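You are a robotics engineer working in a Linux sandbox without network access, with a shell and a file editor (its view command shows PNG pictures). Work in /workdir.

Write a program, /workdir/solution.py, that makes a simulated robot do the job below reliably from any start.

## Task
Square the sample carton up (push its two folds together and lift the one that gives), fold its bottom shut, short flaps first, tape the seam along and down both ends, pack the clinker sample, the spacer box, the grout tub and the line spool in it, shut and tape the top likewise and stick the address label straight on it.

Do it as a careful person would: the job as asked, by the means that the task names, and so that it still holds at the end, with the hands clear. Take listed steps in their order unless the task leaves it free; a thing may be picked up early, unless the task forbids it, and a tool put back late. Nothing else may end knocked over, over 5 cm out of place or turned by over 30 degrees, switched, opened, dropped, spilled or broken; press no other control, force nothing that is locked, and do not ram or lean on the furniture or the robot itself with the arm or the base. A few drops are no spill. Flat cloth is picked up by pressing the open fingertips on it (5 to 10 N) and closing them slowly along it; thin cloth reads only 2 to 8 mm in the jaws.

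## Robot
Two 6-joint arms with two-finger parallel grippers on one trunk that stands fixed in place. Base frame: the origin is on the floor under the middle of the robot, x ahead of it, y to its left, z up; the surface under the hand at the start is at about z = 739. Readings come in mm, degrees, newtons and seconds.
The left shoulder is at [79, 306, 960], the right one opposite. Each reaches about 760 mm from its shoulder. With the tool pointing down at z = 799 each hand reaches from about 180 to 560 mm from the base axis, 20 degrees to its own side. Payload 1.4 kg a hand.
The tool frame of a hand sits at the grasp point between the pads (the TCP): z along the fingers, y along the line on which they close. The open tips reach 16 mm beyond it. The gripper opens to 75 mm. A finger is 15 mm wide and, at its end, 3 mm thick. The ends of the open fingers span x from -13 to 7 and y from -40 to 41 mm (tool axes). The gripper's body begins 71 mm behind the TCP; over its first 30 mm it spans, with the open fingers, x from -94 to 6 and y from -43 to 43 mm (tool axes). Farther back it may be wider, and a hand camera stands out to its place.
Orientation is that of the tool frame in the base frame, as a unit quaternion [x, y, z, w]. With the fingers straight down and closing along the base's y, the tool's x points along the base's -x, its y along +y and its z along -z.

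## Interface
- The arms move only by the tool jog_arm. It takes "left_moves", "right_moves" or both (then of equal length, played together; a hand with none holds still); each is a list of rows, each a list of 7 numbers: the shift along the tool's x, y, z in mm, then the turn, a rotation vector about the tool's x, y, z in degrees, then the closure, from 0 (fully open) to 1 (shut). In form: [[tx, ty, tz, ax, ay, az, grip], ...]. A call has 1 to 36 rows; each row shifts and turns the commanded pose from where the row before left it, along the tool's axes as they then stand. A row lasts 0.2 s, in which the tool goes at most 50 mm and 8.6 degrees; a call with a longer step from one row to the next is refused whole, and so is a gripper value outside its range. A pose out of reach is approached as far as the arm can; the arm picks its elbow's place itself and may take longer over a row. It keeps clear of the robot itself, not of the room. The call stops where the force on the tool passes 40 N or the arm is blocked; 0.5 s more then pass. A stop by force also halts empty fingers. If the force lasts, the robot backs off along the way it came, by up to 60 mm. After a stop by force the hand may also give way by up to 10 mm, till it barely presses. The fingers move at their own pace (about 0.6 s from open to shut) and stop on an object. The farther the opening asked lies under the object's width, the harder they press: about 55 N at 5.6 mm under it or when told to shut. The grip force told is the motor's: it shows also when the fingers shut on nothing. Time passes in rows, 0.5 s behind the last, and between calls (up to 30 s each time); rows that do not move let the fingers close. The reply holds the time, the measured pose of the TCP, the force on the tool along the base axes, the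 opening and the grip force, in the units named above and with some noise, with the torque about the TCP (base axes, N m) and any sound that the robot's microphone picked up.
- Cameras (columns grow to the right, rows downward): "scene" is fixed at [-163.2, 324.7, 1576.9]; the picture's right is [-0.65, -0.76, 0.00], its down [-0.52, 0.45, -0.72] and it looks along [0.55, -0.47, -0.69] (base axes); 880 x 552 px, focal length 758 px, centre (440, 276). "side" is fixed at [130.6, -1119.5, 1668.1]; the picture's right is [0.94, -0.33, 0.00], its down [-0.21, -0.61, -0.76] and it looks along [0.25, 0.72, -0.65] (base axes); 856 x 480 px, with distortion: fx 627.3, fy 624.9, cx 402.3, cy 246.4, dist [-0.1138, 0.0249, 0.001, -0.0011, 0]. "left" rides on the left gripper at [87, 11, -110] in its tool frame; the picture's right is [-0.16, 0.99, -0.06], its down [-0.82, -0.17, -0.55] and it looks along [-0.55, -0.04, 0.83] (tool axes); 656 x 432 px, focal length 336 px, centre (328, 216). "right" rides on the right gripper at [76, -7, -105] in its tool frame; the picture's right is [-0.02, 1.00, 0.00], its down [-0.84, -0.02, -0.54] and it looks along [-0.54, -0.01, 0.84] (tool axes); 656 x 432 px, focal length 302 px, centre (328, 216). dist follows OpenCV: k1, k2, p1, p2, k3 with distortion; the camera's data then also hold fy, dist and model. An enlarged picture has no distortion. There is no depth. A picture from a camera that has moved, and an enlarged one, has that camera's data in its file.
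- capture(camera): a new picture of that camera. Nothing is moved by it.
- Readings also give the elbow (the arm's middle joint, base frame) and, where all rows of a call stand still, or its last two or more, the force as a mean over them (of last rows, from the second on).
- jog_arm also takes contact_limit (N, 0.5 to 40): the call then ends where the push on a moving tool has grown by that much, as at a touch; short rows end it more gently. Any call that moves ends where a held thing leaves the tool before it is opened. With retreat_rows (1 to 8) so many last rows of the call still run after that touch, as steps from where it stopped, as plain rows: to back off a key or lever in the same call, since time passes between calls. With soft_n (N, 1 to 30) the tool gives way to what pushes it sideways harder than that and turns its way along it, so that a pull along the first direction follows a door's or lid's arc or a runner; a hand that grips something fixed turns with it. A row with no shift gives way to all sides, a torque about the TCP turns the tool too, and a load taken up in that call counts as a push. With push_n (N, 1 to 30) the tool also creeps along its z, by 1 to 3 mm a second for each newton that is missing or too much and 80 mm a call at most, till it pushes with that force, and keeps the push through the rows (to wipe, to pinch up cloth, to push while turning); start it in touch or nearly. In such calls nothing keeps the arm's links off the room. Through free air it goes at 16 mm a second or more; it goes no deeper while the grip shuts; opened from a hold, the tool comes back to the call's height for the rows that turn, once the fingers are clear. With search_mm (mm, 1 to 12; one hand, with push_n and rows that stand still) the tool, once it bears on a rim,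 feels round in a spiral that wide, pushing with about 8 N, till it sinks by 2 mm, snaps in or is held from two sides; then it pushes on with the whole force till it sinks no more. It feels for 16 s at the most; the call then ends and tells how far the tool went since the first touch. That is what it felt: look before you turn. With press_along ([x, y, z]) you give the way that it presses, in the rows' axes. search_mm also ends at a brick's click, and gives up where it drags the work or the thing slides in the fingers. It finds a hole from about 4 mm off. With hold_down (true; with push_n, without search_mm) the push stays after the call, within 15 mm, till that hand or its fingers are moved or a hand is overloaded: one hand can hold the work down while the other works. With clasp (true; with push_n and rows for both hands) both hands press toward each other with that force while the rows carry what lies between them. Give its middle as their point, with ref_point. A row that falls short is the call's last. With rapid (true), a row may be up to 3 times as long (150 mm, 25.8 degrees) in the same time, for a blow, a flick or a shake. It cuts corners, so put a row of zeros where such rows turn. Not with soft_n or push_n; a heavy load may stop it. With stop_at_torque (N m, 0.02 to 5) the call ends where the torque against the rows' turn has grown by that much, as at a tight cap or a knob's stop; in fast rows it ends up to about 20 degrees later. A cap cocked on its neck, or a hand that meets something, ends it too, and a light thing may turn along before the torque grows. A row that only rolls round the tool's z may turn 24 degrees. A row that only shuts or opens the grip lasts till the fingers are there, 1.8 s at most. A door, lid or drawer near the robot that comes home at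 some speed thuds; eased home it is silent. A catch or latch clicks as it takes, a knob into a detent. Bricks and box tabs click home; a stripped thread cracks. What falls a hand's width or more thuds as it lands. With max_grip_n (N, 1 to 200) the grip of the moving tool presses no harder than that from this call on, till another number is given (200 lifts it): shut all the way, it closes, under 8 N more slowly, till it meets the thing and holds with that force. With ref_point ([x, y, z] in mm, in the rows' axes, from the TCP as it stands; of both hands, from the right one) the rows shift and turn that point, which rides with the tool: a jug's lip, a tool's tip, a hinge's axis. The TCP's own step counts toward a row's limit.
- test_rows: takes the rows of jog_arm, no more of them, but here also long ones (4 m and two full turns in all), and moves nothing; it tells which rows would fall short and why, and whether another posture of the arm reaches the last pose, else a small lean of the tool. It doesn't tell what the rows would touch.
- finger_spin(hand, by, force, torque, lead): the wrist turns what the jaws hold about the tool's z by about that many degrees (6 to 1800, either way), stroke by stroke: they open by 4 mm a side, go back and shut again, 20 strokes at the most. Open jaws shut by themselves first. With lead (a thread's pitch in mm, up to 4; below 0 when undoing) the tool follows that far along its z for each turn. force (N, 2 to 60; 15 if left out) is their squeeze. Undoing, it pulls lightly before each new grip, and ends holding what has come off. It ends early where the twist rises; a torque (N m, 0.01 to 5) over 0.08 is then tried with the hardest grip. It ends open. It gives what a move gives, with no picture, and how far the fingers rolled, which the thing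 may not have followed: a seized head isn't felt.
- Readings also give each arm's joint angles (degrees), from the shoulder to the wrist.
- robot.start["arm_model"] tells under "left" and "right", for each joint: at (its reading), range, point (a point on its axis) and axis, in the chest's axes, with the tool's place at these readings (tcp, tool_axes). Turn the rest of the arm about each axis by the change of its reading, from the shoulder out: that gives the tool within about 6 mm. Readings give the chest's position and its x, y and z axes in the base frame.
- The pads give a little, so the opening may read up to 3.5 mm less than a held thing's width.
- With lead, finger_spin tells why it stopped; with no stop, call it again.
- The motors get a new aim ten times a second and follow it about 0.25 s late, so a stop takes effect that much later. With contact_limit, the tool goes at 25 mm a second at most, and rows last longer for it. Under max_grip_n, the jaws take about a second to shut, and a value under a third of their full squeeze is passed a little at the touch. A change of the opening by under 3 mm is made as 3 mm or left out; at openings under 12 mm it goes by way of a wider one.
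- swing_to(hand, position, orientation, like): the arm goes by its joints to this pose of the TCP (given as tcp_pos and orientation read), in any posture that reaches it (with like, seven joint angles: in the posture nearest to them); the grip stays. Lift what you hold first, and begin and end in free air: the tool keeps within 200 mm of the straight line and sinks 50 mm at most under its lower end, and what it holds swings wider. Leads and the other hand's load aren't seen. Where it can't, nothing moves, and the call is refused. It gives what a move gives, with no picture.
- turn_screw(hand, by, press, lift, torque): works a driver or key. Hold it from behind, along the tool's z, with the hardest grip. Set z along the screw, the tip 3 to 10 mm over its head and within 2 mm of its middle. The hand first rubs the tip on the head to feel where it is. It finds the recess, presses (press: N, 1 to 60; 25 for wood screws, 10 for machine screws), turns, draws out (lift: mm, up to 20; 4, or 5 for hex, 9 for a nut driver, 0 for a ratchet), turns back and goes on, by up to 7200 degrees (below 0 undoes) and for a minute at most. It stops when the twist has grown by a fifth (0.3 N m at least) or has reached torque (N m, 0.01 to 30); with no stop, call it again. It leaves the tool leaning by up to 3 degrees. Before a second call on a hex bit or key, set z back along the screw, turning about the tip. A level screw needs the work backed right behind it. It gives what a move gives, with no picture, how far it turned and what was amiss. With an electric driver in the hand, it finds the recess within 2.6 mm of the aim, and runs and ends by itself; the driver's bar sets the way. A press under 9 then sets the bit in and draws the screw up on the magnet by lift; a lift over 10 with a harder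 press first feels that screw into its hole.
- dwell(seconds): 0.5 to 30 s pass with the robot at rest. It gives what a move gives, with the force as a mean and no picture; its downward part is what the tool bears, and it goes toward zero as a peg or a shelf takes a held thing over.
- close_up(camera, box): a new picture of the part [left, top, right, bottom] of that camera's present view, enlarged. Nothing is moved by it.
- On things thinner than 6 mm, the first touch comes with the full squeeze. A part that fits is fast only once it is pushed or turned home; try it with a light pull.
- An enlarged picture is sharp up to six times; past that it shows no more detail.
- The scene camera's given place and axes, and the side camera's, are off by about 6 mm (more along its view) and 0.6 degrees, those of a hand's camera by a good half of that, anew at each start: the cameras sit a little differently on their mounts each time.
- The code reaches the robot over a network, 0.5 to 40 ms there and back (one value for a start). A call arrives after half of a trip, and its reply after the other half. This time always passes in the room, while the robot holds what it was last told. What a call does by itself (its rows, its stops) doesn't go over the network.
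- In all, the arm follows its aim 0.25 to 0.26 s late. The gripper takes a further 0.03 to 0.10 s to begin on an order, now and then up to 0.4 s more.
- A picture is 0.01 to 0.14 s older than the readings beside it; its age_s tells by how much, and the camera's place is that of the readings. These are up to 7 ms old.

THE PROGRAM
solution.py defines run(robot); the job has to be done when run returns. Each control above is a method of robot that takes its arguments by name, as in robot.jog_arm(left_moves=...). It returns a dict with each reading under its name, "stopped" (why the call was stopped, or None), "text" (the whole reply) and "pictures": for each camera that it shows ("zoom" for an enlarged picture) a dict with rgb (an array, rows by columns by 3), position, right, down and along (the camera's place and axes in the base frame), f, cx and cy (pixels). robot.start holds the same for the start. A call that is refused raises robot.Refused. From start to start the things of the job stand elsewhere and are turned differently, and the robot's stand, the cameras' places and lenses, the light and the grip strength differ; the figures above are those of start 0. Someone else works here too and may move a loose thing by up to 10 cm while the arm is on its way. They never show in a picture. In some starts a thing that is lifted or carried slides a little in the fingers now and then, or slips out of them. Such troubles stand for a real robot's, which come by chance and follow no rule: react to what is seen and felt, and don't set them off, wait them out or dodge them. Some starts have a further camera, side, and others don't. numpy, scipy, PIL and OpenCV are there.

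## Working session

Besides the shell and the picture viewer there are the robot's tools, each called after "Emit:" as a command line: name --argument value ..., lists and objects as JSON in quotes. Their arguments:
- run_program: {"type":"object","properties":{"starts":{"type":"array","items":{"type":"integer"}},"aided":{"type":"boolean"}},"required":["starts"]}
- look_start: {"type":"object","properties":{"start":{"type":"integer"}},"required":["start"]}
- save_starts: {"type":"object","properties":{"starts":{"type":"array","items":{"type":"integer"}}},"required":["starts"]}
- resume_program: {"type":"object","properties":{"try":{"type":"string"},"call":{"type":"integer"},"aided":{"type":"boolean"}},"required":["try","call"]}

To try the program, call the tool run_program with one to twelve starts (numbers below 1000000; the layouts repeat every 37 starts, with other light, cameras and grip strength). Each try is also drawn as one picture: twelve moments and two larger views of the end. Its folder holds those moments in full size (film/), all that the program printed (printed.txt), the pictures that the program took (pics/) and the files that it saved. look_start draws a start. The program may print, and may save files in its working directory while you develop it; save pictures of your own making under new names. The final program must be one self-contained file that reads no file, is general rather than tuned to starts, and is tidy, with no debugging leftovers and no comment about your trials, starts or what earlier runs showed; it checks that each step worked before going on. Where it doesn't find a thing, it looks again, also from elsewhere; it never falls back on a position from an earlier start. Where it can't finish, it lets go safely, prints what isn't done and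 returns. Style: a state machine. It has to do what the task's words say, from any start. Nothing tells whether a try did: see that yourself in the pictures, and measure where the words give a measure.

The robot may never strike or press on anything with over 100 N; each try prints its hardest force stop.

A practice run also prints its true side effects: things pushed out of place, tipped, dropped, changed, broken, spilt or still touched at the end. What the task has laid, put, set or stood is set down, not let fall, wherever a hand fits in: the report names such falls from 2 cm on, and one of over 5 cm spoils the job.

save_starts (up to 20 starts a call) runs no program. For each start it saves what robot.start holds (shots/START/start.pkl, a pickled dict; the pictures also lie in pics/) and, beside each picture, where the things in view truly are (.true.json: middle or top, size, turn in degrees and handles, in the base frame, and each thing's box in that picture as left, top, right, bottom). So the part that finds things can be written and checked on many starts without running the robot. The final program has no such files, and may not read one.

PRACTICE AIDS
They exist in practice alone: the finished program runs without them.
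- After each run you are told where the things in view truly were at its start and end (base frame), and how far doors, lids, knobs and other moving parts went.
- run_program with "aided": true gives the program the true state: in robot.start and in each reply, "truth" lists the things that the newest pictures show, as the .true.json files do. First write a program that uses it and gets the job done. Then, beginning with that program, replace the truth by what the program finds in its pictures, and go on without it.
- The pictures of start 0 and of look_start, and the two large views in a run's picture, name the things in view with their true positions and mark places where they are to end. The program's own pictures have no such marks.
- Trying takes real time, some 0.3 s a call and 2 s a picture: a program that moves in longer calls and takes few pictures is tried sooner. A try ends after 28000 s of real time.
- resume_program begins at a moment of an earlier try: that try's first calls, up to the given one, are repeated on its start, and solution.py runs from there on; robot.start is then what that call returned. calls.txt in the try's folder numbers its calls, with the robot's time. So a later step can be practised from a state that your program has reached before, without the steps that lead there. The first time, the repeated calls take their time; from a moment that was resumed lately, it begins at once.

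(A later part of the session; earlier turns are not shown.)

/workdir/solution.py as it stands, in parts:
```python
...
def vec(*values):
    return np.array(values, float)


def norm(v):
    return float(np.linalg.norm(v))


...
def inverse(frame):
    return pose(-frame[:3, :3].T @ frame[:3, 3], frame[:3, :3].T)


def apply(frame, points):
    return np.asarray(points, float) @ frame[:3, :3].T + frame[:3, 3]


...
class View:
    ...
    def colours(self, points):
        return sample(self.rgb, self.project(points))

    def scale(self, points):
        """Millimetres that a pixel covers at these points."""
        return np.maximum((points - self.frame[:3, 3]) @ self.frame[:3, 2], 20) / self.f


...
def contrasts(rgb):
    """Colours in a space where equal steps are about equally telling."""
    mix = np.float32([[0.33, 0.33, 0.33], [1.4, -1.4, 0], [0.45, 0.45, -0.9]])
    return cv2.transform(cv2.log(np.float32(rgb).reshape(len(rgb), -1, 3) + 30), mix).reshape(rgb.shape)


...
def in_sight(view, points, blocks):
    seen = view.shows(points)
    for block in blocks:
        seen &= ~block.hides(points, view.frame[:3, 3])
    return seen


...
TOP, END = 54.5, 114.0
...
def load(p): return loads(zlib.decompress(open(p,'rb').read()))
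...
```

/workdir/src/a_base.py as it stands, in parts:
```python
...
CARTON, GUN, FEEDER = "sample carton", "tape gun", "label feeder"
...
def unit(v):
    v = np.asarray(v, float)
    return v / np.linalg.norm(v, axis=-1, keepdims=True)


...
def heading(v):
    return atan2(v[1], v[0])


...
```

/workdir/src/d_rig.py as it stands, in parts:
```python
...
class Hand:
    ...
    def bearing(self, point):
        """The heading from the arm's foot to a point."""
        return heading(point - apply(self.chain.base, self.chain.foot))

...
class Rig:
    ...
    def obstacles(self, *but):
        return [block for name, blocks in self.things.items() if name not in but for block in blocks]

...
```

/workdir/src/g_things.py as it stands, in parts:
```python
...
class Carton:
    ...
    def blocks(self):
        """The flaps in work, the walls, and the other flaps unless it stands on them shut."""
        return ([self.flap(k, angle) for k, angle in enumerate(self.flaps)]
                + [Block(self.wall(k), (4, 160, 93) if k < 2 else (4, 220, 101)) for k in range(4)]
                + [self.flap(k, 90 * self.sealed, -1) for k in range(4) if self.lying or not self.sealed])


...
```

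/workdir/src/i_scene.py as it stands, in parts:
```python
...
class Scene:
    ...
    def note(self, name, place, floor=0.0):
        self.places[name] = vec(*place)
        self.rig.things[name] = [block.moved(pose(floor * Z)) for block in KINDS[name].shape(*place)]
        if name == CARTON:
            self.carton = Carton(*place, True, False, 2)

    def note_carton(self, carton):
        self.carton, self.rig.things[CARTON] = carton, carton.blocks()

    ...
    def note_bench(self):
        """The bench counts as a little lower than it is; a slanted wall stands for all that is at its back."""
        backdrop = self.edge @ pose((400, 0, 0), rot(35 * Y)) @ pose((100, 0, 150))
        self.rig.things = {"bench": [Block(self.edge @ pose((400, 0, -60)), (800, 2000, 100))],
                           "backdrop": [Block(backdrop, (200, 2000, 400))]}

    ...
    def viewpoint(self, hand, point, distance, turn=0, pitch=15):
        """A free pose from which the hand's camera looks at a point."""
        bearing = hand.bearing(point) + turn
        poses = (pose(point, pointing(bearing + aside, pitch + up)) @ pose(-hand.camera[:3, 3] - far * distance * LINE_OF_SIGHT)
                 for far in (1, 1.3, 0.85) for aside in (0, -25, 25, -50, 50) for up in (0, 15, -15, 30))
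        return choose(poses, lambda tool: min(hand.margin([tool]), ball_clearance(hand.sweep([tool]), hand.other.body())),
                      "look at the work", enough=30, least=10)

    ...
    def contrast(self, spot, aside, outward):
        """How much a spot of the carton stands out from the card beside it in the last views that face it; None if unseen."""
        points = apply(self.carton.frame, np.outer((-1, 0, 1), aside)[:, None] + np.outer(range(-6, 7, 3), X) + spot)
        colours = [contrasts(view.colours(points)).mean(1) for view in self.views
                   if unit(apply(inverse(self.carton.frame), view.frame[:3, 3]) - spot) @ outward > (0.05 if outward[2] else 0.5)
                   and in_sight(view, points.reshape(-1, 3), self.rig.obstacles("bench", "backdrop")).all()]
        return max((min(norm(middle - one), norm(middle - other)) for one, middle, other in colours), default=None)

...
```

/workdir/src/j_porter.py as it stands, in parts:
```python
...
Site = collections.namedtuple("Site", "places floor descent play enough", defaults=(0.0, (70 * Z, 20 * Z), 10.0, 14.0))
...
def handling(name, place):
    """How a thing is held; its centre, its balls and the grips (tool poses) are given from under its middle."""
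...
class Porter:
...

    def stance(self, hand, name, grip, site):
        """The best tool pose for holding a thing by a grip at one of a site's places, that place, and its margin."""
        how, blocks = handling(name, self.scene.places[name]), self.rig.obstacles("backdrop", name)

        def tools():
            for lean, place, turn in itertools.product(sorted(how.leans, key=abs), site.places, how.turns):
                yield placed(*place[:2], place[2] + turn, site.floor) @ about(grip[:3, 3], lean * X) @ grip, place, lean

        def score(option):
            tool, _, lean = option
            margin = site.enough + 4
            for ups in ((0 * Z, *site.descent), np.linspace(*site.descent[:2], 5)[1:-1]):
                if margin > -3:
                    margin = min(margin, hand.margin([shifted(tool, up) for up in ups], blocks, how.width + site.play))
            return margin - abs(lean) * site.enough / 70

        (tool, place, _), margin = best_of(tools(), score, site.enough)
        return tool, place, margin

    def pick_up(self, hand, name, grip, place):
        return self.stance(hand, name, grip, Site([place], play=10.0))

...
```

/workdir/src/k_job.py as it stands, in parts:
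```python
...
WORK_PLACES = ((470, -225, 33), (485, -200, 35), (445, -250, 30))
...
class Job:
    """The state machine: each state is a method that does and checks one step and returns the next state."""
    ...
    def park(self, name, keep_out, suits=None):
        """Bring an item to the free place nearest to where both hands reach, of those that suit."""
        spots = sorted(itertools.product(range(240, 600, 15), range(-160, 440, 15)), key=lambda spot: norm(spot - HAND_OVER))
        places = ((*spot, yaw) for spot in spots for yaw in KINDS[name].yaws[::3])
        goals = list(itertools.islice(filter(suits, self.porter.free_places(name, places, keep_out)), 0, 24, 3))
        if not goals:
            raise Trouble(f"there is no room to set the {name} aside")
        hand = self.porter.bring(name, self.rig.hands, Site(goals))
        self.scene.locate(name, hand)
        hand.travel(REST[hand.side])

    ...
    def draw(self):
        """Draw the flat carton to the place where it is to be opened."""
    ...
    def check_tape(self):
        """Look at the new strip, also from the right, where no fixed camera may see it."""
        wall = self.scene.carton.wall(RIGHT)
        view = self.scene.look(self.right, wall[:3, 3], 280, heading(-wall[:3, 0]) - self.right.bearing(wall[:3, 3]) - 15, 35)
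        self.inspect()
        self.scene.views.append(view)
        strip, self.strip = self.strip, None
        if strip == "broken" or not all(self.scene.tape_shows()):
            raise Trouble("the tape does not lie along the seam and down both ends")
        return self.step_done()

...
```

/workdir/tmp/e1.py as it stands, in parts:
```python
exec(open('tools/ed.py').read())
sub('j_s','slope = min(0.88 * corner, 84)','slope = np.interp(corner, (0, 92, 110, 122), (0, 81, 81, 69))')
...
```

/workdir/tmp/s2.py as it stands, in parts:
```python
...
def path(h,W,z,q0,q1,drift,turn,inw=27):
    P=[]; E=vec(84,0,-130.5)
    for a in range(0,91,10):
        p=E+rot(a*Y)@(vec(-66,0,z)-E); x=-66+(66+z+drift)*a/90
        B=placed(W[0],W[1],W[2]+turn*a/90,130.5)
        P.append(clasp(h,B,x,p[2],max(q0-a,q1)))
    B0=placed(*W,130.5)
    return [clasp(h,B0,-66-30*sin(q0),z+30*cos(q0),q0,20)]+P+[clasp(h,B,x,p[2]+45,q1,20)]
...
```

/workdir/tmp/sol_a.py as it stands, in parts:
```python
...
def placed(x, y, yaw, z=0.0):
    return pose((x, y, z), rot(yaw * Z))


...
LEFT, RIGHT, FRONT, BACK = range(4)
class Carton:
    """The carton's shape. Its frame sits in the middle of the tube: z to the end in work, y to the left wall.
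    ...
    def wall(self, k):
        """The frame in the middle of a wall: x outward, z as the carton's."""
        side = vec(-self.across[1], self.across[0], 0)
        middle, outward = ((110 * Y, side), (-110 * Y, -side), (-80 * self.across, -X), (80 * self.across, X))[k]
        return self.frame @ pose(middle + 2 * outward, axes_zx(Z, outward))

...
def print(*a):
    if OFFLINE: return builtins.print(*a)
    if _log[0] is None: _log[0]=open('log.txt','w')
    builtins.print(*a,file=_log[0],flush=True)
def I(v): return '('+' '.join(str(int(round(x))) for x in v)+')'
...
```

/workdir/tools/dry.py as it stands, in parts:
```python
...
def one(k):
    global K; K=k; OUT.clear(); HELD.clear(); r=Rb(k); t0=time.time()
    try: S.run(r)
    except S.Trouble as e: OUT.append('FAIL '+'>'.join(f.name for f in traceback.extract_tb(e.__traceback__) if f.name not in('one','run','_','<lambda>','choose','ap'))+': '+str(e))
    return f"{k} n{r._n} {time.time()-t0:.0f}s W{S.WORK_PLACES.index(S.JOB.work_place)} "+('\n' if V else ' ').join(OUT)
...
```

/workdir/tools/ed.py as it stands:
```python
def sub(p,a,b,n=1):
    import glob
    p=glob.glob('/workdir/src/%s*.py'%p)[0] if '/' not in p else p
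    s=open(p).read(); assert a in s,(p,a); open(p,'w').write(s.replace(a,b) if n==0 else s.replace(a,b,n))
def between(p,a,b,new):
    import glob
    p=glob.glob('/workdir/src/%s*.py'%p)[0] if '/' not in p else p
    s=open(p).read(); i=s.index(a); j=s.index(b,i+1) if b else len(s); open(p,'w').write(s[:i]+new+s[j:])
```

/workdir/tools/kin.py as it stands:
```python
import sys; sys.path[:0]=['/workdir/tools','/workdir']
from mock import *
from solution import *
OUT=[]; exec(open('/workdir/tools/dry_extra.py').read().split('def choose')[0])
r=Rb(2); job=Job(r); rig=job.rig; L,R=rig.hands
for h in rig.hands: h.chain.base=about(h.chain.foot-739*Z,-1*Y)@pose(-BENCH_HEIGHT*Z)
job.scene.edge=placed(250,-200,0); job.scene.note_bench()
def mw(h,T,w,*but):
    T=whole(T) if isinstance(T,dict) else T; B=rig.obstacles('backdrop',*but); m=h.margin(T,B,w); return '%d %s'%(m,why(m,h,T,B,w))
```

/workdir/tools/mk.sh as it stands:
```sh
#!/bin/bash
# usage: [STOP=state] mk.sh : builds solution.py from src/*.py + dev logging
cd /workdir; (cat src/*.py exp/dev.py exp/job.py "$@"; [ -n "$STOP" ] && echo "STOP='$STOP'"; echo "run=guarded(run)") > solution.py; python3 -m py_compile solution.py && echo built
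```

```bash
cd /workdir && cat > tmp/k.py <<'EOF'
exec(open('/workdir/tools/kin.py').read())
for off,pitch in ((-15,35),(0,35),(0,50),(-15,50),(-25,50),(0,45)):
 print('---',off,pitch)
 for W,e in zip(WORK_PLACES,(250,330,190)):
  job.scene.edge=placed(e,-200,0); job.scene.note_bench()
  for sealed in (0,):
    c=Carton(*W,False,sealed,90,(90,)*4); job.scene.note_carton(c); job.scene.note(GUN,(e+230,-560,30)); w=c.wall(RIGHT); p=w[:3,3]
    try:
      T=job.scene.viewpoint(R,p,280,heading(-w[:3,0])-R.bearing(p)+off,pitch); cam=(T@R.camera)[:3,3]
      print(W,sealed,I(T[:3,3]),I(cam),'cos %.2f'%(unit(cam-p-27*Z)@w[:3,0]),mw(R,[T],75))
    except Trouble as t: print(W,t)
EOF
python3 tmp/k.py
```

```text
--- -15 35
(470, -225, 33) 0 (470 -389 259) (413 -507 301) cos 0.36 32 r#0/1:j3
(485, -200, 35) 0 (490 -364 259) (438 -484 301) cos 0.36 32 r#0/1:j3
(445, -250, 30) 0 (436 -414 259) (374 -529 301) cos 0.36 36 r#0/1:j3
--- 0 35
(470, -225, 33) there is no room to look at the work
(485, -200, 35) there is no room to look at the work
(445, -250, 30) 0 (467 -397 234) (436 -524 275) cos 0.55 12 r#0/1:j3
--- 0 50
(470, -225, 33) there is no room to look at the work
(485, -200, 35) there is no room to look at the work
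(445, -250, 30) 0 (467 -397 234) (436 -524 275) cos 0.55 12 r#0/1:j3
--- -15 50
(470, -225, 33) 0 (454 -415 231) (394 -538 238) cos 0.40 49 r#0/1:j3
(485, -200, 35) 0 (475 -390 231) (420 -516 238) cos 0.40 54 r#0/1:fing-carton
(445, -250, 30) 0 (419 -439 231) (353 -559 238) cos 0.40 45 r#0/1:j3
--- -25 50
(470, -225, 33) 0 (438 -400 231) (358 -511 238) cos 0.25 53 r#0/1:fing-carton
(485, -200, 35) 0 (459 -376 231) (383 -490 238) cos 0.25 53 r#0/1:fing-carton
(445, -250, 30) 0 (404 -423 231) (318 -530 238) cos 0.25 53 r#0/1:fing-carton
--- 0 45
(470, -225, 33) there is no room to look at the work
(485, -200, 35) there is no room to look at the work
(445, -250, 30) 0 (470 -388 239) (441 -512 291) cos 0.51 13 r#0/1:j3
```

```bash
cd /workdir && cat tools/dry.py && tools/mk.sh && python3 -u tools/dry.py -v 31 2>&1 | tail -40
```

```text
# kinematic dry run of the job on layouts: dry.py [-v] [layouts]
import sys,os; os.environ['OMP_NUM_THREADS']='1'; sys.path[:0]=['/workdir/tools','/workdir']
from mock import *
import pickle, time, traceback
from multiprocessing import Pool
LAY=pickle.load(open('/workdir/tmp/lay.pkl','rb')); V='-v' in sys.argv; OUT=[]
S.print=lambda *a:OUT.append(' '.join(map(str,a))) if V else None
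def survey(self):
    for h in self.rig.hands: h.chain.base=S.about(h.chain.foot-739*S.Z,-1*S.Y)@S.pose(-739*S.Z); h.start_from_here()
    self.edge=S.placed(*LAY[K]['edge']); self.note_bench(); return []
def find(self,name,views,*a):
    if name not in self.places:
        p=LAY[K][name]
        if name=='crayon pack' and p[1]<LAY[K]['label feeder'][1]+120: return False
        if len(p)==5: p=p*[1,1,0,1,1]
        self.note(name,p)
    return True
S.Scene.survey=survey; S.Scene.find=find; S.Scene.track=lambda self,*a,**k:True; S.Porter.true_grip=lambda s,t:t.grip
S.Rig.see=lambda *a:None; S.Rig.close_ups=lambda *a:[]
_grip=S.Hand.grip; _take=S.Porter.take; HELD={}
def take(self,t):
    name,hand=t[:2]
    HELD[hand.side]=S.handling(name,self.scene.places[name]).width; OUT.append(hand.side[0].upper()+':'+name.split()[-1][:3]+'/%d'%round(np.degrees(np.arcsin(abs(t.take[2,1]))))*int(name==S.GUN)); return _take(self,t)
S.Porter.take=take
_t=S.Hand.take
def t(self,r):
    _t(self,r)
    if getattr(self,'jaws',9)<1: self.width=HELD.get(self.side,3); HELD[self.side+'x']=1
    elif HELD.pop(self.side+'x',0): HELD.pop(self.side,0)
S.Hand.take=t
_ch=S.choose
def choose(options,score,purpose,enough=15.,least=-3.):
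    b,top=S.best_of(options,score,enough)
    if top<min(enough,5): OUT.append('[%s %d]'%(purpose,top))
    if top<least: raise S.Trouble('no room')
    return b
S.choose=choose
_ap=S.Porter.approach
def ap(self,name,pl):
    t=_ap(self,name,pl)
    if t.margin<8: OUT.append('[%d]'%t.margin)
    return t
S.Porter.approach=ap
exec(open('/workdir/tools/dry_extra.py').read())
def one(k):
    global K; K=k; OUT.clear(); HELD.clear(); r=Rb(k); t0=time.time()
    try: S.run(r)
    except S.Trouble as e: OUT.append('FAIL '+'>'.join(f.name for f in traceback.extract_tb(e.__traceback__) if f.name not in('one','run','_','<lambda>','choose','ap'))+': '+str(e))
    return f"{k} n{r._n} {time.time()-t0:.0f}s W{S.WORK_PLACES.index(S.JOB.work_place)} "+('\n' if V else ' ').join(OUT)
if __name__=='__main__':
    ks=[int(a) for a in sys.argv[1:] if a!='-v'] or range(37)
    for o in (Pool(2).imap(one,ks) if len(ks)>1 else map(one,ks)): print(o)
built
31 n344 37s W1 0 SURVEY
0 CLEAR
(-10 14 0)
R:sam
18 CLEAR
L:spo
36 CLEAR
36 DRAW
  goal (445 -300 11)
49 CLEAR
sq 0/35/0 0/16/-36
49 SQUARE
  creep -0.0
82 STAND
99 SPREAD
117 READY_GUN
R:gun/0
132 READY_GUN
132 FOLD_SHORT
150 READY_GUN
150 FOLD_SHORT
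168 READY_GUN
168 FOLD_SHORT
168 FOLD_LONG
194 HOLD_SHUT
203 TAPE
R:gun/0
249 CHECK_TAPE
258 TIP_OVER
272 STAND
289 SPREAD
307 PACK
R:tub
324 PACK
R:spo
342 PACK
  at pack>park>bring>ap>approach
no hand can get at the clinker sample
FAIL pack>park>bring>approach: no hand can get at the clinker sample
```

```bash
cd /workdir && cat exp/job.py && cat exp/dev.py | head -120 && cat tools/dry_extra.py && cat tools/sum.sh tools/mk.sh
```

```text
# ---- dev logging
STOP=None; STRICT=False; GAUGE=[np.eye(4)]; LAST={}; NPIC=[0]
def oracle(T):
    P={k[14:]:v for k,v in T.items() if k.startswith('sample carton ')}
    th=[P[k]['now'] if k!='back wall' else 180-P[k]['now'] for k in P if k.endswith('wall')]
    th=th[0] if th else LAST.get('th',90); LAST['th']=th
    d=vec(sin(th),-cos(th),0); n=vec(cos(th),sin(th),0)
    W={'left':(110*Y+2*n,-n),'right':(-110*Y-2*n,n),'front':(-80*d-2*X,X),'back':(80*d+2*X,-X)}
    m,w=[],[]
    if 'sample carton' in T: m+=[W['front'][0]]; w+=[T['sample carton']['centre']]
    for k,v in P.items():
        k=k.split()
        if k[0]=='inside': continue
        c,inw=W[k[0]]
        if k[1]=='wall': m+=[c,c+60*Z]; w+=[v['centre'],np.array(v['centre'])+60*np.array(v['axis'])]
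        else:
            e=Z if k[1]=='bottom' else -Z; pv=c+e*(46.5 if k[0] in SIDES else 50.5); f=v['now']
            m+=[pv,pv+40*(e*cos(f)+inw*sin(f)),pv+60*np.cross(e,inw)]; w+=[v['pivot'],v['centre'],np.array(v['pivot'])+60*np.array(v['axis'])]
    if len(m)<3: return None,th,{}
    m,w=np.array(m),np.array(w,float); A=Rotation.align_vectors(w-w.mean(0),m-m.mean(0))[0].as_matrix()
    return GAUGE[0]@pose(w.mean(0)-A@m.mean(0),A),th,{k[:-5]:v['now'] for k,v in P.items() if k.endswith('flap')}
def true_place(n):
    t=TRUTH.get({'tape gun':'red tape gun','spare roll':'spare tape roll','label feeder':'address label'}.get(n,n))
    if t is None: return np.zeros(3)
    p=vec(*t['centre']); yaw=t['yaw']
    if n=='tape gun': p=np.array(t['handles'][0])+rot(yaw*Z)@vec(128,24,0)
    if n in('sample carton','label feeder'): yaw+=90
    return vec(*apply(GAUGE[0],p)[:2],yaw+heading(GAUGE[0][:3,0]))
def fresh(job):
    for k in [k for k in TRUTH if k.startswith('sample carton')]: del TRUTH[k]
def true_carton(job):
    B,th,F=oracle(TRUTH)
    if B is None: return None,'unseen'
    c=job.scene.carton; names=[w+' bottom' for w in ('left','right','front','back')]
    if c.sealed: B=B@pose(axes=rot(180*Y)); names=[w+' top' for w in ('left','right','back','front')]
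    D=inverse(c.frame)@B
    return B,f"d{I(D[:3,3])}{I(turn_of(D))} W{th:.0f} F "+' '.join('%.0f'%F[n] if n in F else '?' for n in names)
def probe(job,tag,pic=False):
    if OFFLINE or not TRUTH: return
    rig=job.rig; fresh(job); v=rig.close_ups(job.scene.carton.frame[:3,3],230) if pic else rig.see('scene'); B,s=true_carton(job)
    if pic: shot(tag,[cv2.resize(w.rgb,(400,400*w.rgb.shape[0]//w.rgb.shape[1])) for w in v][:1])
    c=job.scene.carton.frame if B is None else B
    H=[f"{h.side[0].upper()}{I(apply(inverse(c)@h.tool,TIP))}f{I(h.force@c[:3,:3])}w{h.width:.1f}" for h in rig.hands if norm(h.tool[:3,3]-c[:3,3])<290]
    if job.porter.under_way and job.porter.under_way.name==GUN:
        G=inverse(c)@rig.right.tool@inverse(shifted(LAST.get('grip',WORKING_GRIP),-29*Z)); H=H[:1]+['roller'+I(apply(G,ROLLER)),'lean %.0f'%atan2(-G[1,0],-G[2,0]),'f'+I(rig.right.force@c[:3,:3])]
    if s==LAST.get('s'): s=''
    else: LAST['s']=s
    print(' ',rig.robot._n,tag,s,*H,rig.heard[LAST.get('h',0):]); LAST['h']=len(rig.heard)
def shot(tag,ims):
    NPIC[0]+=1; sheet(ims,'p%02d_%s.png'%(NPIC[0],tag),len(ims))
def wrap_method(cls,name):
    def deco(f):
        old=getattr(cls,name); new=functools.wraps(old)(lambda *a,**k:f(old,*a,**k)); setattr(cls,name,new)
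    return deco
@wrap_method(Scene,'track')
def _(old,self,*a,**k):
    fresh(JOB); ok=old(self,*a,**k); c=self.carton
    print(' ',self.rig.robot._n,'track',I(c.place),'W%.0f'%c.corner,I(c.flaps),'q%.2f'%self.quality,'| true',true_carton(JOB)[1] if TRUTH else '')
    shot('track',[overlay(v,c.blocks(),260) for v in self.views]); save('p%02d'%NPIC[0],dict(views=self.views,carton=c,truth=dict(TRUTH),gauge=GAUGE[0],things=self.rig.things))
    return ok
@wrap_method(Scene,'find')
def _(old,self,name,views,*a):
    first=name not in self.places; was=self.places.get(name); ok=old(self,name,views,*a)
    if (not first or not ok) and not(len(a)>1 and (not ok or norm(self.places[name][:2]-was[:2])<9)):
        e=self.places[name][:3]-true_place(name) if TRUTH and ok else np.zeros(3); e[2]=wrap(e[2],180)*(len(KINDS[name].yaws)>1)
        print(' ',self.rig.robot._n,'find',name,I(self.places.get(name,[])[:3]),'q%.2f'%self.quality,'err',I(e))
        if not ok or norm(e)>5: NPIC[0]+=1; save('f%02d'%NPIC[0],dict(views=views,name=name,places=self.places,edge=self.edge,things=self.rig.things,truth=dict(TRUTH),gauge=GAUGE[0]))
    return ok
@wrap_method(Porter,'put')
def _(old,self,t,*a):
    old(self,t,*a)
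    if t.site.floor and TRUTH and not OFFLINE:
        TRUTH.pop(t.name,0); self.rig.see(t.hand.side); u=TRUTH.get(t.name); c=self.scene.carton
        print('  put',t.name,'m%d'%t.margin,u and I(apply(inverse(c.frame)@GAUGE[0],u['centre']))+' yaw %d'%wrap(u['yaw']-c.place[2]+90,180))
class Halt(Exception): pass
def staged(name):
    @wrap_method(Job,name)
    def _(old,self):
        if name==STOP or (name+'2'==STOP and self.scene.carton.sealed): raise Halt
        print(self.rig.robot._n,name.upper())
        try: out=old(self)
        except Trouble as t:
            import traceback; print('  at','>'.join(f.name for f in traceback.extract_tb(t.__traceback__) if f.name not in('run','_','<lambda>','move','<genexpr>')))
            if OFFLINE or STRICT: print(t); raise Halt(t)
            if self.scene.carton: probe(self,'trouble',True)
            raise
        if name=='survey' and TRUTH and not OFFLINE:
            N=[n for n in (*LOADS,CARTON,FEEDER,'spare roll') if n in self.scene.places and (n!='spare roll' or 'spare tape roll' in TRUTH)]
            a=np.array([[*true_place(n)[:2],0] for n in N]); b=np.array([[*self.scene.places[n][:2],0] for n in N]); a0,b0=a-a.mean(0),b-b.mean(0)
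            A=rot(atan2(np.cross(a0,b0)[:,2].sum(),(a0*b0).sum())*Z); GAUGE[0]=pose(b.mean(0)-A@a.mean(0)-TRUTH['spacer box']['foot_top_z'][0]*Z,A)
            print('  gauge',I(b.mean(0)-a.mean(0)),'%.1f'%heading(A[:,0]),'resid %.1f'%np.abs(a0@A.T-b0).max(),'W',self.work_place,list(self.rig.fixed))
        return out
for _n in 'check_tape true_up spread recover realign hold_shut survey clear draw square stand ready_gun fold_short fold_long tape lay_gun tip_over pack peel_label stick_label tidy'.split():
    if hasattr(Job,_n): staged(_n)
def run(robot):
    global JOB
    JOB=Job(robot)
    try: JOB.run()
    except Halt as h:
        if OFFLINE and h.args: raise h.args[0]

_tr=[None]
@wrap_method(Rig,'jog')
def _(old,self,rows,options):
    try: return old(self,rows,options)
    finally:
        if not OFFLINE:
            if _tr[0] is None: _tr[0]=open('trace.txt','w')
            f=sys._getframe(); N=[]
            while f: N+=[f.f_code.co_name]*(f.f_code.co_name not in('_','<lambda>','run','move','<module>')); f=f.f_back
            s=''; T={t['name']:t for t in self.last}; c=JOB.scene.carton; B=np.eye(4)
            if c is not None:
                B=c.frame
                if any(k.startswith('sample carton') for k in T):
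                    fresh(JOB); TRUTH.update(T); s=true_carton(JOB)[1]
            H=[f"{h.side[0].upper()}{I(apply(inverse(B)@h.tool,TIP))}e{I((h.tool-p[-1][1].tool)[:3,3]@B[:3,:3])}f{I(h.force@B[:3,:3])}w{h.width:.1f}" for h,p in rows.items()]
            builtins.print(self.robot._n-1,'<'.join(N[:2]),*H,s,self.heard[LAST.get('t',0):],'|',*[I(h.joints)+I(h.model.solve(p[-1][0])[0]) for h,p in rows.items()],file=_tr[0],flush=True); LAST['t']=len(self.heard)
def seen_slip(porter,name,slip,q,views,blocks,hand,grip):
    t=TRUTH.get({'tape gun':'red tape gun'}.get(name,name)); s=''; LAST['grip']=grip@pose(slip[:3],rot(slip[3:]))
    if t: s=I(apply(grip@inverse(hand.tool)@GAUGE[0],t['centre']))+''.join(I(apply(grip@inverse(hand.tool)@GAUGE[0],h)) for h in t.get('handles',[]))
    print('  slip',name,I(slip),'q%.2f'%q,'true centre',s); shot('slip',[overlay(v,blocks,260) for v in views])
@wrap_method(Scene,'tape_shows')
def _(old,self):
    if OFFLINE: return True,True
    if sys._getframe(2).f_code.co_name=='read_flaps': return old(self)
    f=lambda c:'-' if c is None else str(min(9,int(c*40)))
    print('  tape',*(''.join(f(self.contrast((0,y,z),45*X,np.sign(y)*Y)) for z in range(45,-20,-5)) for y in (END+3,-END-3)),old(self)); return old(self)

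def seen_label(scene,expected,miss,q,blocks):
    t=TRUTH.get('address label'); s=t and I(apply(inverse(expected)@GAUGE[0],t['centre']))+' yaw %d tilt %s'%(wrap(t['yaw']+heading(GAUGE[0][:3,0])-scene.carton.place[2],180),t.get('tilt'))
    print('  label',I(miss),'q%.2f'%q,'true',s); shot('label',[overlay(v,blocks,260) for v in scene.views])
def seen_push(job,excess):
    if OFFLINE or not TRUTH or not STOP: return
    fresh(job); job.rig.see('scene'); builtins.print('  push f%.0f W%.1f x%.0f'%(norm(job.right.force[:2]),oracle(TRUTH)[1],excess),file=_tr[0],flush=True)

# ---- dev harness
np.set_printoptions(precision=1, suppress=True, linewidth=200)
import pickle, builtins, os, time, sys, io, zlib, base64
OFFLINE=os.path.exists('tools/mk.sh')
_log=[None]; CALL0=0; STATE=None
def print(*a):
    if OFFLINE: return builtins.print(*a)
    if _log[0] is None: _log[0]=open('log.txt','w')
    builtins.print(*a,file=_log[0],flush=True)
def I(v): return '('+' '.join(str(int(round(x))) for x in v)+')'
class _P(pickle.Pickler):
    def persistent_id(s,o):
        if isinstance(o,type) or callable(o):
            n=getattr(o,'__name__',None)
            if n in globals() and globals()[n] is o and getattr(o,'__module__',None)==__name__: return n
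class _U(pickle.Unpickler):
    def persistent_load(s,n): return globals()[n]
def dumps(o): b=io.BytesIO(); _P(b).dump(o); return b.getvalue()
def loads(b): return _U(io.BytesIO(b)).load()
def save(n,o):
    if not OFFLINE: open(n+'.pkl','wb').write(zlib.compress(dumps(o),1))
def load(p): return loads(zlib.decompress(open(p,'rb').read()))
TRUTH={}
_call=Rig.call
def call(self,c,**k):
    r=_call(self,c,**k)
    for t in r.get('truth',[]): TRUTH[t['name']]=t
    self.last=r.get('truth',[]); self.heard=getattr(self,'heard','')+str(r.get('heard','')).replace('rip','r').replace(', ','')
    for key,v in r.items():
        if 'leant' in key or 'out of reach' in key: print('   >> #',self.robot._n+CALL0-1,key,v)
    return r
Rig.call=call
def guarded(f):
    def run(robot):
        try: f(robot)
        except Exception as e:
            if OFFLINE: raise
            import traceback; print('>'.join(f.name for f in traceback.extract_tb(e.__traceback__) if f.name not in('run','_','<lambda>')) if isinstance(e,Trouble) else ''.join(traceback.format_exc().splitlines(True)[-9:]))
    return run
def overlay(v,blocks,size=330,pad=1.25,others=()):
    P=np.vstack([apply(b.frame,edge_marks(b,7)[0]*b.half) for b in blocks]); u=v.project(P); ok=u[:,0]>-999
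    if not ok.any(): return np.zeros((size,size,3),np.uint8)
    w=np.clip(u[ok],0,v.rgb.shape[1::-1]); c=(w.min(0)+w.max(0))/2; r=max(20,(w.max(0)-w.min(0)).max()/2*pad); k=size/2/r
    im=cv2.warpAffine(v.rgb,np.array([[k,0,size/2-k*c[0]],[0,k,size/2-k*c[1]]]),(size,size))
    for p in u[in_sight(v,P,[*blocks,*others])]: cv2.circle(im,tuple(np.rint((p-c)*k+size/2).astype(int).tolist()),1,(0,255,255),-1)
    return im
def sheet(ims,name,cols=4):
    ims=list(ims); ims+=[ims[0]*0]*(-len(ims)%cols); cv2.imwrite(name,np.vstack([np.hstack(ims[i:i+cols]) for i in range(0,len(ims),cols)])[...,::-1])
_mg=S.Hand.margin; SEEN=[]
def mg(self,targets,blocks=None,width=None):
    m=_mg(self,targets,blocks,width); SEEN.append((m,self,list(targets),blocks,width)); return m
S.Hand.margin=mg
def why(m,h,T,blocks,width):
    worst=(999,)
    for i,t in enumerate(T):
        q,s=h.chain.solve(S.as_aim(t).tool); r=h.chain.range; d=np.minimum(q-r[:,0],r[:,1]-q)
        worst=min(worst,(3*s-300*(s<0),i,'j%d'%d.argmin() if d.min()<=s+1e-6 else 'far'))
        b=h.chain.balls(q,h.shape(width)); names={id(x):n[-6:] for n,B in h.rig.things.items() for x in B}
        part=lambda k:'cam' if k<7 else 'motor' if k<10 else 'palm' if k<19 else 'fing' if k<len(b)-14-len(h.load) else 'load' if k<len(b)-14 else 'wrist' if k<len(b)-11 else 'arm'
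        for x,off,bb in [(x,0,b) for x in (h.rig.obstacles() if blocks is None else blocks)]+[(x,15,b[:-3]) for x in S.trunk(h.chain.base)]:
            c=x.distance(bb[:,:3])-bb[:,3]-off; worst=min(worst,(c.min(),i,part(c.argmin())+'-'+('trunk' if off else names.get(id(x),'?'))))
    return '%s#%d/%d:%s'%(h.side[0],worst[1],len(T),worst[2])
def choose(options,score,purpose,enough=15.,least=-3.):
    b,top=S.best_of(options,score,enough)
    if b is not None and top<min(enough,5) and not(purpose[:6]=='square' and top>=least):
        SEEN.clear(); score(b)
        w=min(SEEN,key=lambda s:s[0]) if SEEN else None
        OUT.append('[%s %d %s]'%(purpose[:14],top,why(*w) if w and w[0]<top+7 else 'other'))
    if top<least: raise S.Trouble('no room')
    return b
S.choose=choose

_ps=S.Job.plan_squaring
def ps(self):
    p=_ps(self); f=lambda A:'%d/%d/%d'%(round(S.wrap(S.heading(A[:,1]),180)),round(np.degrees(np.arcsin(abs(A[2,1])))),round(S.atan2(A[2,0],-A[2,2])))
    t='sq %s %s'%tuple(map(f,p.axes.values())) if p.place is self.scene.carton.place else S.I(p.place-self.scene.carton.place)
    if t not in OUT: OUT.append(t)
    return p
S.Job.plan_squaring=ps

import draw as DR, cv2
_fp=S.Porter.free_places
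def fp(self,name,places,keep):
    cv2.imwrite('/workdir/tmp/k%d.png'%K,DR.draw(self.rig.things,self.scene.edge,'%d %s'%(K,name),keep[keep[:,2]-keep[:,3]<45])); return _fp(self,name,places,keep)
S.Porter.free_places=fp

S.Job.bend=lambda self,t:self.left.move(*t,step=8,turn=5,hold=2)
S.Hand.lag=lambda self,*a:(0,0)

S.Scene.label_shows=lambda s:True; S.Scene.label_place=lambda s,*a:S.vec(*S.LABEL,0)
_t2=S.Hand.take
def t2(self,r):
    j=getattr(self,'joints',None); _t2(self,r)
    if j is not None: self.joints=j
S.Hand.take=t2
_jog=S.Rig.jog
def jog(self,rows,o):
    out=_jog(self,rows,o)
    for h in rows: h.joints=h.readings_for(h.aim.tool)
    return out
S.Rig.jog=jog
#!/bin/bash
# brief of the last run_program call: troubles and checks only
cd /workdir; n=${1:-$(ls runs | tail -1 | cut -d_ -f1)}; for d in runs/${n}_*; do echo "== $d $(grep -c REALIGN $d/log.txt) realigns $(grep '^  label' $d/log.txt | tail -1 | cut -d' ' -f10-)"; grep -E '^  at |Trouble|Not done|>> #|Error|^  [0-9]+ trouble' $d/log.txt | sed 's/Trouble in trying to /! /; s/ trouble .*//' | cut -c1-130 | awk '/^  (at|[0-9])/{printf "%s",$0;next}{print}' | uniq -c -f3 | cut -c7-; done
#!/bin/bash
# usage: [STOP=state] mk.sh : builds solution.py from src/*.py + dev logging
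cd /workdir; (cat src/*.py exp/dev.py exp/job.py "$@"; [ -n "$STOP" ] && echo "STOP='$STOP'"; echo "run=guarded(run)") > solution.py; python3 -m py_compile solution.py && echo built
```

```bash
cd /workdir && cat > tmp/tc.py <<'EOF'
import sys,glob,re; sys.path.insert(0,'/workdir')
import solution as S, numpy as np
from solution import *
rows=[]
for d in sorted(glob.glob('runs/09[134]_*')):
    L=open(d+'/log.txt').read().splitlines() if os.path.exists(d+'/log.txt') else []
    for p in sorted(glob.glob(d+'/p*.pkl')):
        D=load(p); c=D['carton']
        if c.lying or c.flaps.min()<80: continue
        taped=None
        for way in (1,-1):
            for v in D['views']:
                spot=vec(0,way*(END+3),27)
                co=unit(apply(inverse(c.frame),v.frame[:3,3])-spot)@(way*Y)
                if co<0.1: continue
                vals=[]
                for z in (24,30):
                    pts=apply(c.frame,np.outer((-1,0,1),45*X)[:,None]+np.outer(range(-6,7,3),X)+(0,way*(END+3),z))
                    bl=[b for n,B in D['things'].items() if n not in('bench','backdrop') for b in B]
                    if in_sight(v,pts.reshape(-1,3),bl).all():
                        a,m,b=contrasts(v.colours(pts)).mean(1); vals.append(min(norm(m-a),norm(m-b)))
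                if vals: rows.append((d[5:],p[-6:-4],way,co,max(vals),v.scale(c.frame[:3,3])))
import pickle; pickle.dump(rows,open('tmp/tc.pkl','wb')); print(len(rows))
EOF
time python3 tmp/tc.py; grep -h '^  tape' runs/094_*/log.txt
```

```text
415
  tape 9999999999901 ------------- (True, True, True)
  tape 9999999999999 ------------- (True, True, True)
  tape 9999999999700 0000001001000 (True, True, False)
  tape 9999999999901 9999999999200 (True, True, True)
  tape 9999999999999 9999999999999 (True, True, True)
  tape 99999999995-- ------------- (True, True, True)
  tape 9999999------ ------------- (True, True, True)
  tape 9999999999913 ------------- (True, True, True)
  tape 9999999999999 ------------- (True, True, True)
  tape 9999999999710 ------------- (True, True, True)
  tape 999999999999- ------------- (True, True, True)
  tape 9999999999900 ------------- (True, True, True)
  tape 99999999----- ------------- (True, True, True)
  tape 9999999999900 ------------- (True, True, True)
  tape 9999999999999 ------------- (True, True, True)
  tape 9999999966000 ------------- (True, True, True)
  tape 999999999---- ------------- (True, True, True)
  tape 9999999999900 ------------- (True, True, True)
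  tape 9999999999999 ------------- (True, True, True)
  tape 9999999999911 ------------- (True, True, True)
  tape 9999999999999 ------------- (True, True, True)
real	0m20.681s
user	0m15.269s
sys	0m2.206s
```

```bash
cd /workdir && python3 - <<'EOF'
import pickle, numpy as np, collections
R=pickle.load(open('tmp/tc.pkl','rb'))
G=collections.defaultdict(list)
for d,p,w,co,val,sc in R: G[d,p,w].append((co,val,sc))
# taped if any good view >0.2 on the left wall
for lo,hi in ((.1,.2),(.2,.3),(.3,.35),(.35,.42),(.42,.5),(.5,1)):
    T=[];B=[]
    for (d,p,w),L in G.items():
        ref=G.get((d,p,1)); 
        if not ref: continue
        taped=max(v for c,v,s in ref)>0.15
        for c,v,s in L:
            if lo<=c<hi: (T if taped else B).append(round(v,2))
    print(lo,hi,'taped',len(T),sorted(T)[:8],'bare',len(B),sorted(B)[-6:])
EOF
```

```text
0.1 0.2 taped 13 [0.04, 0.07, 0.1, 0.11, 0.12, 0.18, 0.19, 0.19] bare 14 [0.05, 0.06, 0.06, 0.07, 0.09, 0.15]
0.2 0.3 taped 20 [0.15, 0.17, 0.17, 0.17, 0.18, 0.2, 0.2, 0.2] bare 25 [0.03, 0.03, 0.03, 0.04, 0.04, 0.09]
0.3 0.35 taped 3 [0.24, 0.26, 0.27] bare 6 [0.02, 0.03, 0.03, 0.03, 0.04, 0.06]
0.35 0.42 taped 12 [0.18, 0.26, 0.27, 0.27, 0.3, 0.32, 0.32, 0.32] bare 12 [0.03, 0.03, 0.04, 0.04, 0.06, 0.07]
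0.42 0.5 taped 12 [0.11, 0.17, 0.19, 0.23, 0.24, 0.24, 0.25, 0.3] bare 17 [0.04, 0.05, 0.06, 0.07, 0.07, 0.08]
0.5 1 taped 105 [0.01, 0.01, 0.02, 0.02, 0.02, 0.03, 0.04, 0.15] bare 172 [0.1, 0.1, 0.1, 0.11, 0.11, 0.12]
```

```bash
cd /workdir && cat > tmp/e.py <<'EOF'
exec(open('tools/ed.py').read())
sub('i_','(0.05 if outward[2] else 0.5)','(0.05 if outward[2] else 0.3)')
sub('k_','- 15, 35)','- 15, 50)')
EOF
python3 tmp/e.py; tools/mk.sh; cat > tmp/d31.py <<'EOF'
import sys; sys.argv=['x']; sys.path.insert(0,'/workdir/tools')
import dry as D
S=D.S
old=S.Job.pack
def pack(self):
    if 'clinker' in self.to_do[0]:
        print({k:S.I(v) for k,v in self.scene.places.items()})
        D.cv2.imwrite('/workdir/tmp/m.png',D.DR.draw(self.rig.things,self.scene.edge,'31'))
        n='clinker sample'
        for h in self.rig.hands:
            print(h.side,[int(self.porter.pick_up(h,n,g,self.scene.places[n])[2]) for g in S.handling(n,self.scene.places[n]).grips])
    return old(self)
S.Job.pack=pack
print(D.one(31))
EOF
python3 tmp/d31.py
```

```text
built
{'sample carton': '(445 -300 11)', 'label feeder': '(673 -84 4)', 'tape gun': '(462 -692 13)', 'spare roll': '(497 -897 0 103 49)', 'crayon pack': '(639 130 -9 152 61 22)', 'grout tub': '(518 -268 125 50 39)', 'line spool': '(476 -118 125 56 36)', 'spacer box': '(451 94 -131 76 46 32)', 'clinker sample': '(585 20 60 118 53 26)'}
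left [-133, -134, -132, -137, -132, -140, -131, -144, -132, -149, -133, -155, -135, -161, -138, -147, -161]
right [-136, -132, -154, -130, -174, -130, -157, -130, -139, -130, -120, -130, -103, -130, -18, -15, -16]
31 n344 35s W1 (-10 14 0) R:sam L:spo sq 0/35/0 0/16/-36 R:gun/0 R:gun/0 R:tub R:spo FAIL pack>park>bring>approach: no hand can get at the clinker sample
```

View /workdir/tmp/m.png

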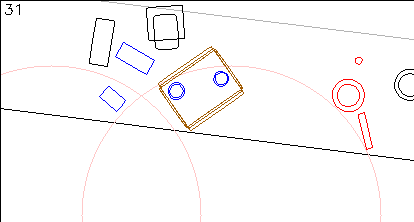

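```bash
cd /workdir && cat > tmp/e.py <<'EOF'
exec(open('tools/ed.py').read())
sub('j_p','def stance(self, hand, name, grip, site):','def stance(self, hand, name, grip, site, others=()):')
sub('j_p','''self.rig.obstacles("backdrop", name)

        def tools''','''[*self.rig.obstacles("backdrop", name), *others]

        def tools''')
sub('j_p','''def pick_up(self, hand, name, grip, place):
        return self.stance(hand, name, grip, Site([place], play=10.0))''','''def pick_up(self, hand, name, grip, place, others=()):
        return self.stance(hand, name, grip, Site([place]), others)''')
sub('k_','''        """Bring an item to the free place nearest to where both hands reach, of those that suit."""
''','''        """Bring an item to the free place nearest to where both hands reach, of those that suit."""
        upright, grips = Carton(*self.work_place, False, False).blocks(), handling(name, self.scene.places[name]).grips

        def stays_in_reach(place):
            return any(self.porter.pick_up(hand, name, grip, place, upright)[2] > 3 for grip in grips[::2] for hand in self.rig.hands)

''')
sub('k_','filter(suits, self','filter(suits or stays_in_reach, self')
EOF
python3 tmp/e.py; grep -n "class Carton" -A8 src/g_things.py; tools/mk.sh; python3 tmp/d31.py
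```

```text
49:class Carton:
50-    """The carton's shape. Its frame sits in the middle of the tube: z to the end in work, y to the left wall.
51-
52-    Flaps are listed left, right, front, back; 0 degrees is in line with the wall and 90 is shut.
53-    """
54-
55-    def __init__(self, x, y, yaw, lying, sealed, corner=90.0, flaps=(0, 0, 0, 0)):
56-        self.place, self.lying, self.sealed, self.corner, self.flaps = vec(x, y, yaw), lying, sealed, corner, vec(*flaps)
57-        self.across = vec(sin(corner), -cos(corner), 0)
built
{'sample carton': '(445 -300 11)', 'label feeder': '(673 -84 4)', 'tape gun': '(462 -692 13)', 'spare roll': '(497 -897 0 103 49)', 'crayon pack': '(639 130 -9 152 61 22)', 'grout tub': '(518 -268 125 50 39)', 'line spool': '(476 -118 125 56 36)', 'spacer box': '(451 94 -131 76 46 32)', 'clinker sample': '(585 20 90 118 53 26)'}
left [-117, -118, -126, 1, -136, 7, -128, 7, -118, 6, -119, 1, 3, -5, 12, 6, -16]
right [-136, -126, -146, -118, -158, -118, -148, -13, -137, -12, -126, -11, -117, -9, -116, 5, -2]
31 n588 52s W1 (-10 14 0) [7] L:sam L:spo sq 0/35/0 0/16/-36 R:gun/0 R:gun/0 R:tub R:spo L:sam [1] R:sam L:box [0] R:box R:gun/0 R:gun/0
```

```bash
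cd /workdir; cp solution.py tmp/sol_dry.py; (python3 -u tools/dry.py > tmp/dry.txt 2>&1 &) ; sleep 2; grep -nE "probe\(|print\(|seen_|I\(|quality" src/*.py | grep -v "probe(self" 
```

```text
src/f_find.py:123:    x, scatter, quality = np.zeros(len(free)), np.eye(len(free)), 0.0
src/f_find.py:153:            shift, quality = best.mean(0), hits.max() / (len(profiles) + 5)
src/f_find.py:156:    return guess + x @ free, quality
src/i_scene.py:76:        best, quality = best_of(fits(), lambda result: result[1], math.inf if last is None else 0.45)
src/i_scene.py:77:        self.quality = quality
src/i_scene.py:78:        if quality > least:
src/i_scene.py:80:        return quality > least
src/i_scene.py:132:        carton, quality = self.best_fit(cartons, spread)
src/i_scene.py:133:        if quality < 0.38:
src/i_scene.py:136:            carton, quality = self.best_fit([carton, self.best_fit(starts, (16, 16, 8, 0, 0, 0, 0, 0))[0]], spread)
src/i_scene.py:137:        self.quality = quality
src/i_scene.py:138:        if quality > 0.28:
src/i_scene.py:142:        return quality > 0.28
src/i_scene.py:152:            state, quality = fit(lambda *state: carton_at(*state).blocks(), (*old.place, old.corner, *old.flaps), spread, self.views, others)
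src/i_scene.py:153:            return carton_at(*state), quality
src/i_scene.py:162:        return max((quality + benefit * (abs(angle - self.carton.flaps[k]) < 12), angle) for (angle,), quality in fits)[1]
src/i_scene.py:190:        miss, quality = fit(blocks, np.zeros(6), spread, self.views)
src/i_scene.py:191:        seen_label(self, expected, miss, quality, blocks(*miss))
src/i_scene.py:192:        miss *= quality > 0.3
src/j_porter.py:132:        (slip, _), quality = best_of(fits, lambda result: result[1], 0.42)
src/j_porter.py:133:        seen_slip(self, name, slip, quality, views, [block.moved(tool @ inverse(slid(*slip))) for block in blocks], hand, grip)
src/j_porter.py:134:        grip = slid(*slip) if quality > 0.3 else grip
src/k_job.py:43:                print(f"Trouble in trying to {self.to_do[0]}: {trouble}")
src/k_job.py:48:        print("Not done: " + "; ".join(self.to_do) if self.to_do else "The carton is packed, taped and labelled.")
src/k_job.py:232:        print('  goal', I(goal))
src/k_job.py:260:            print('  creep %.1f' % error)
src/k_job.py:267:            seen_push(self, excess)
src/k_job.py:657:            print(f"The label lies {abs(skew):.0f} degrees askew.")
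```

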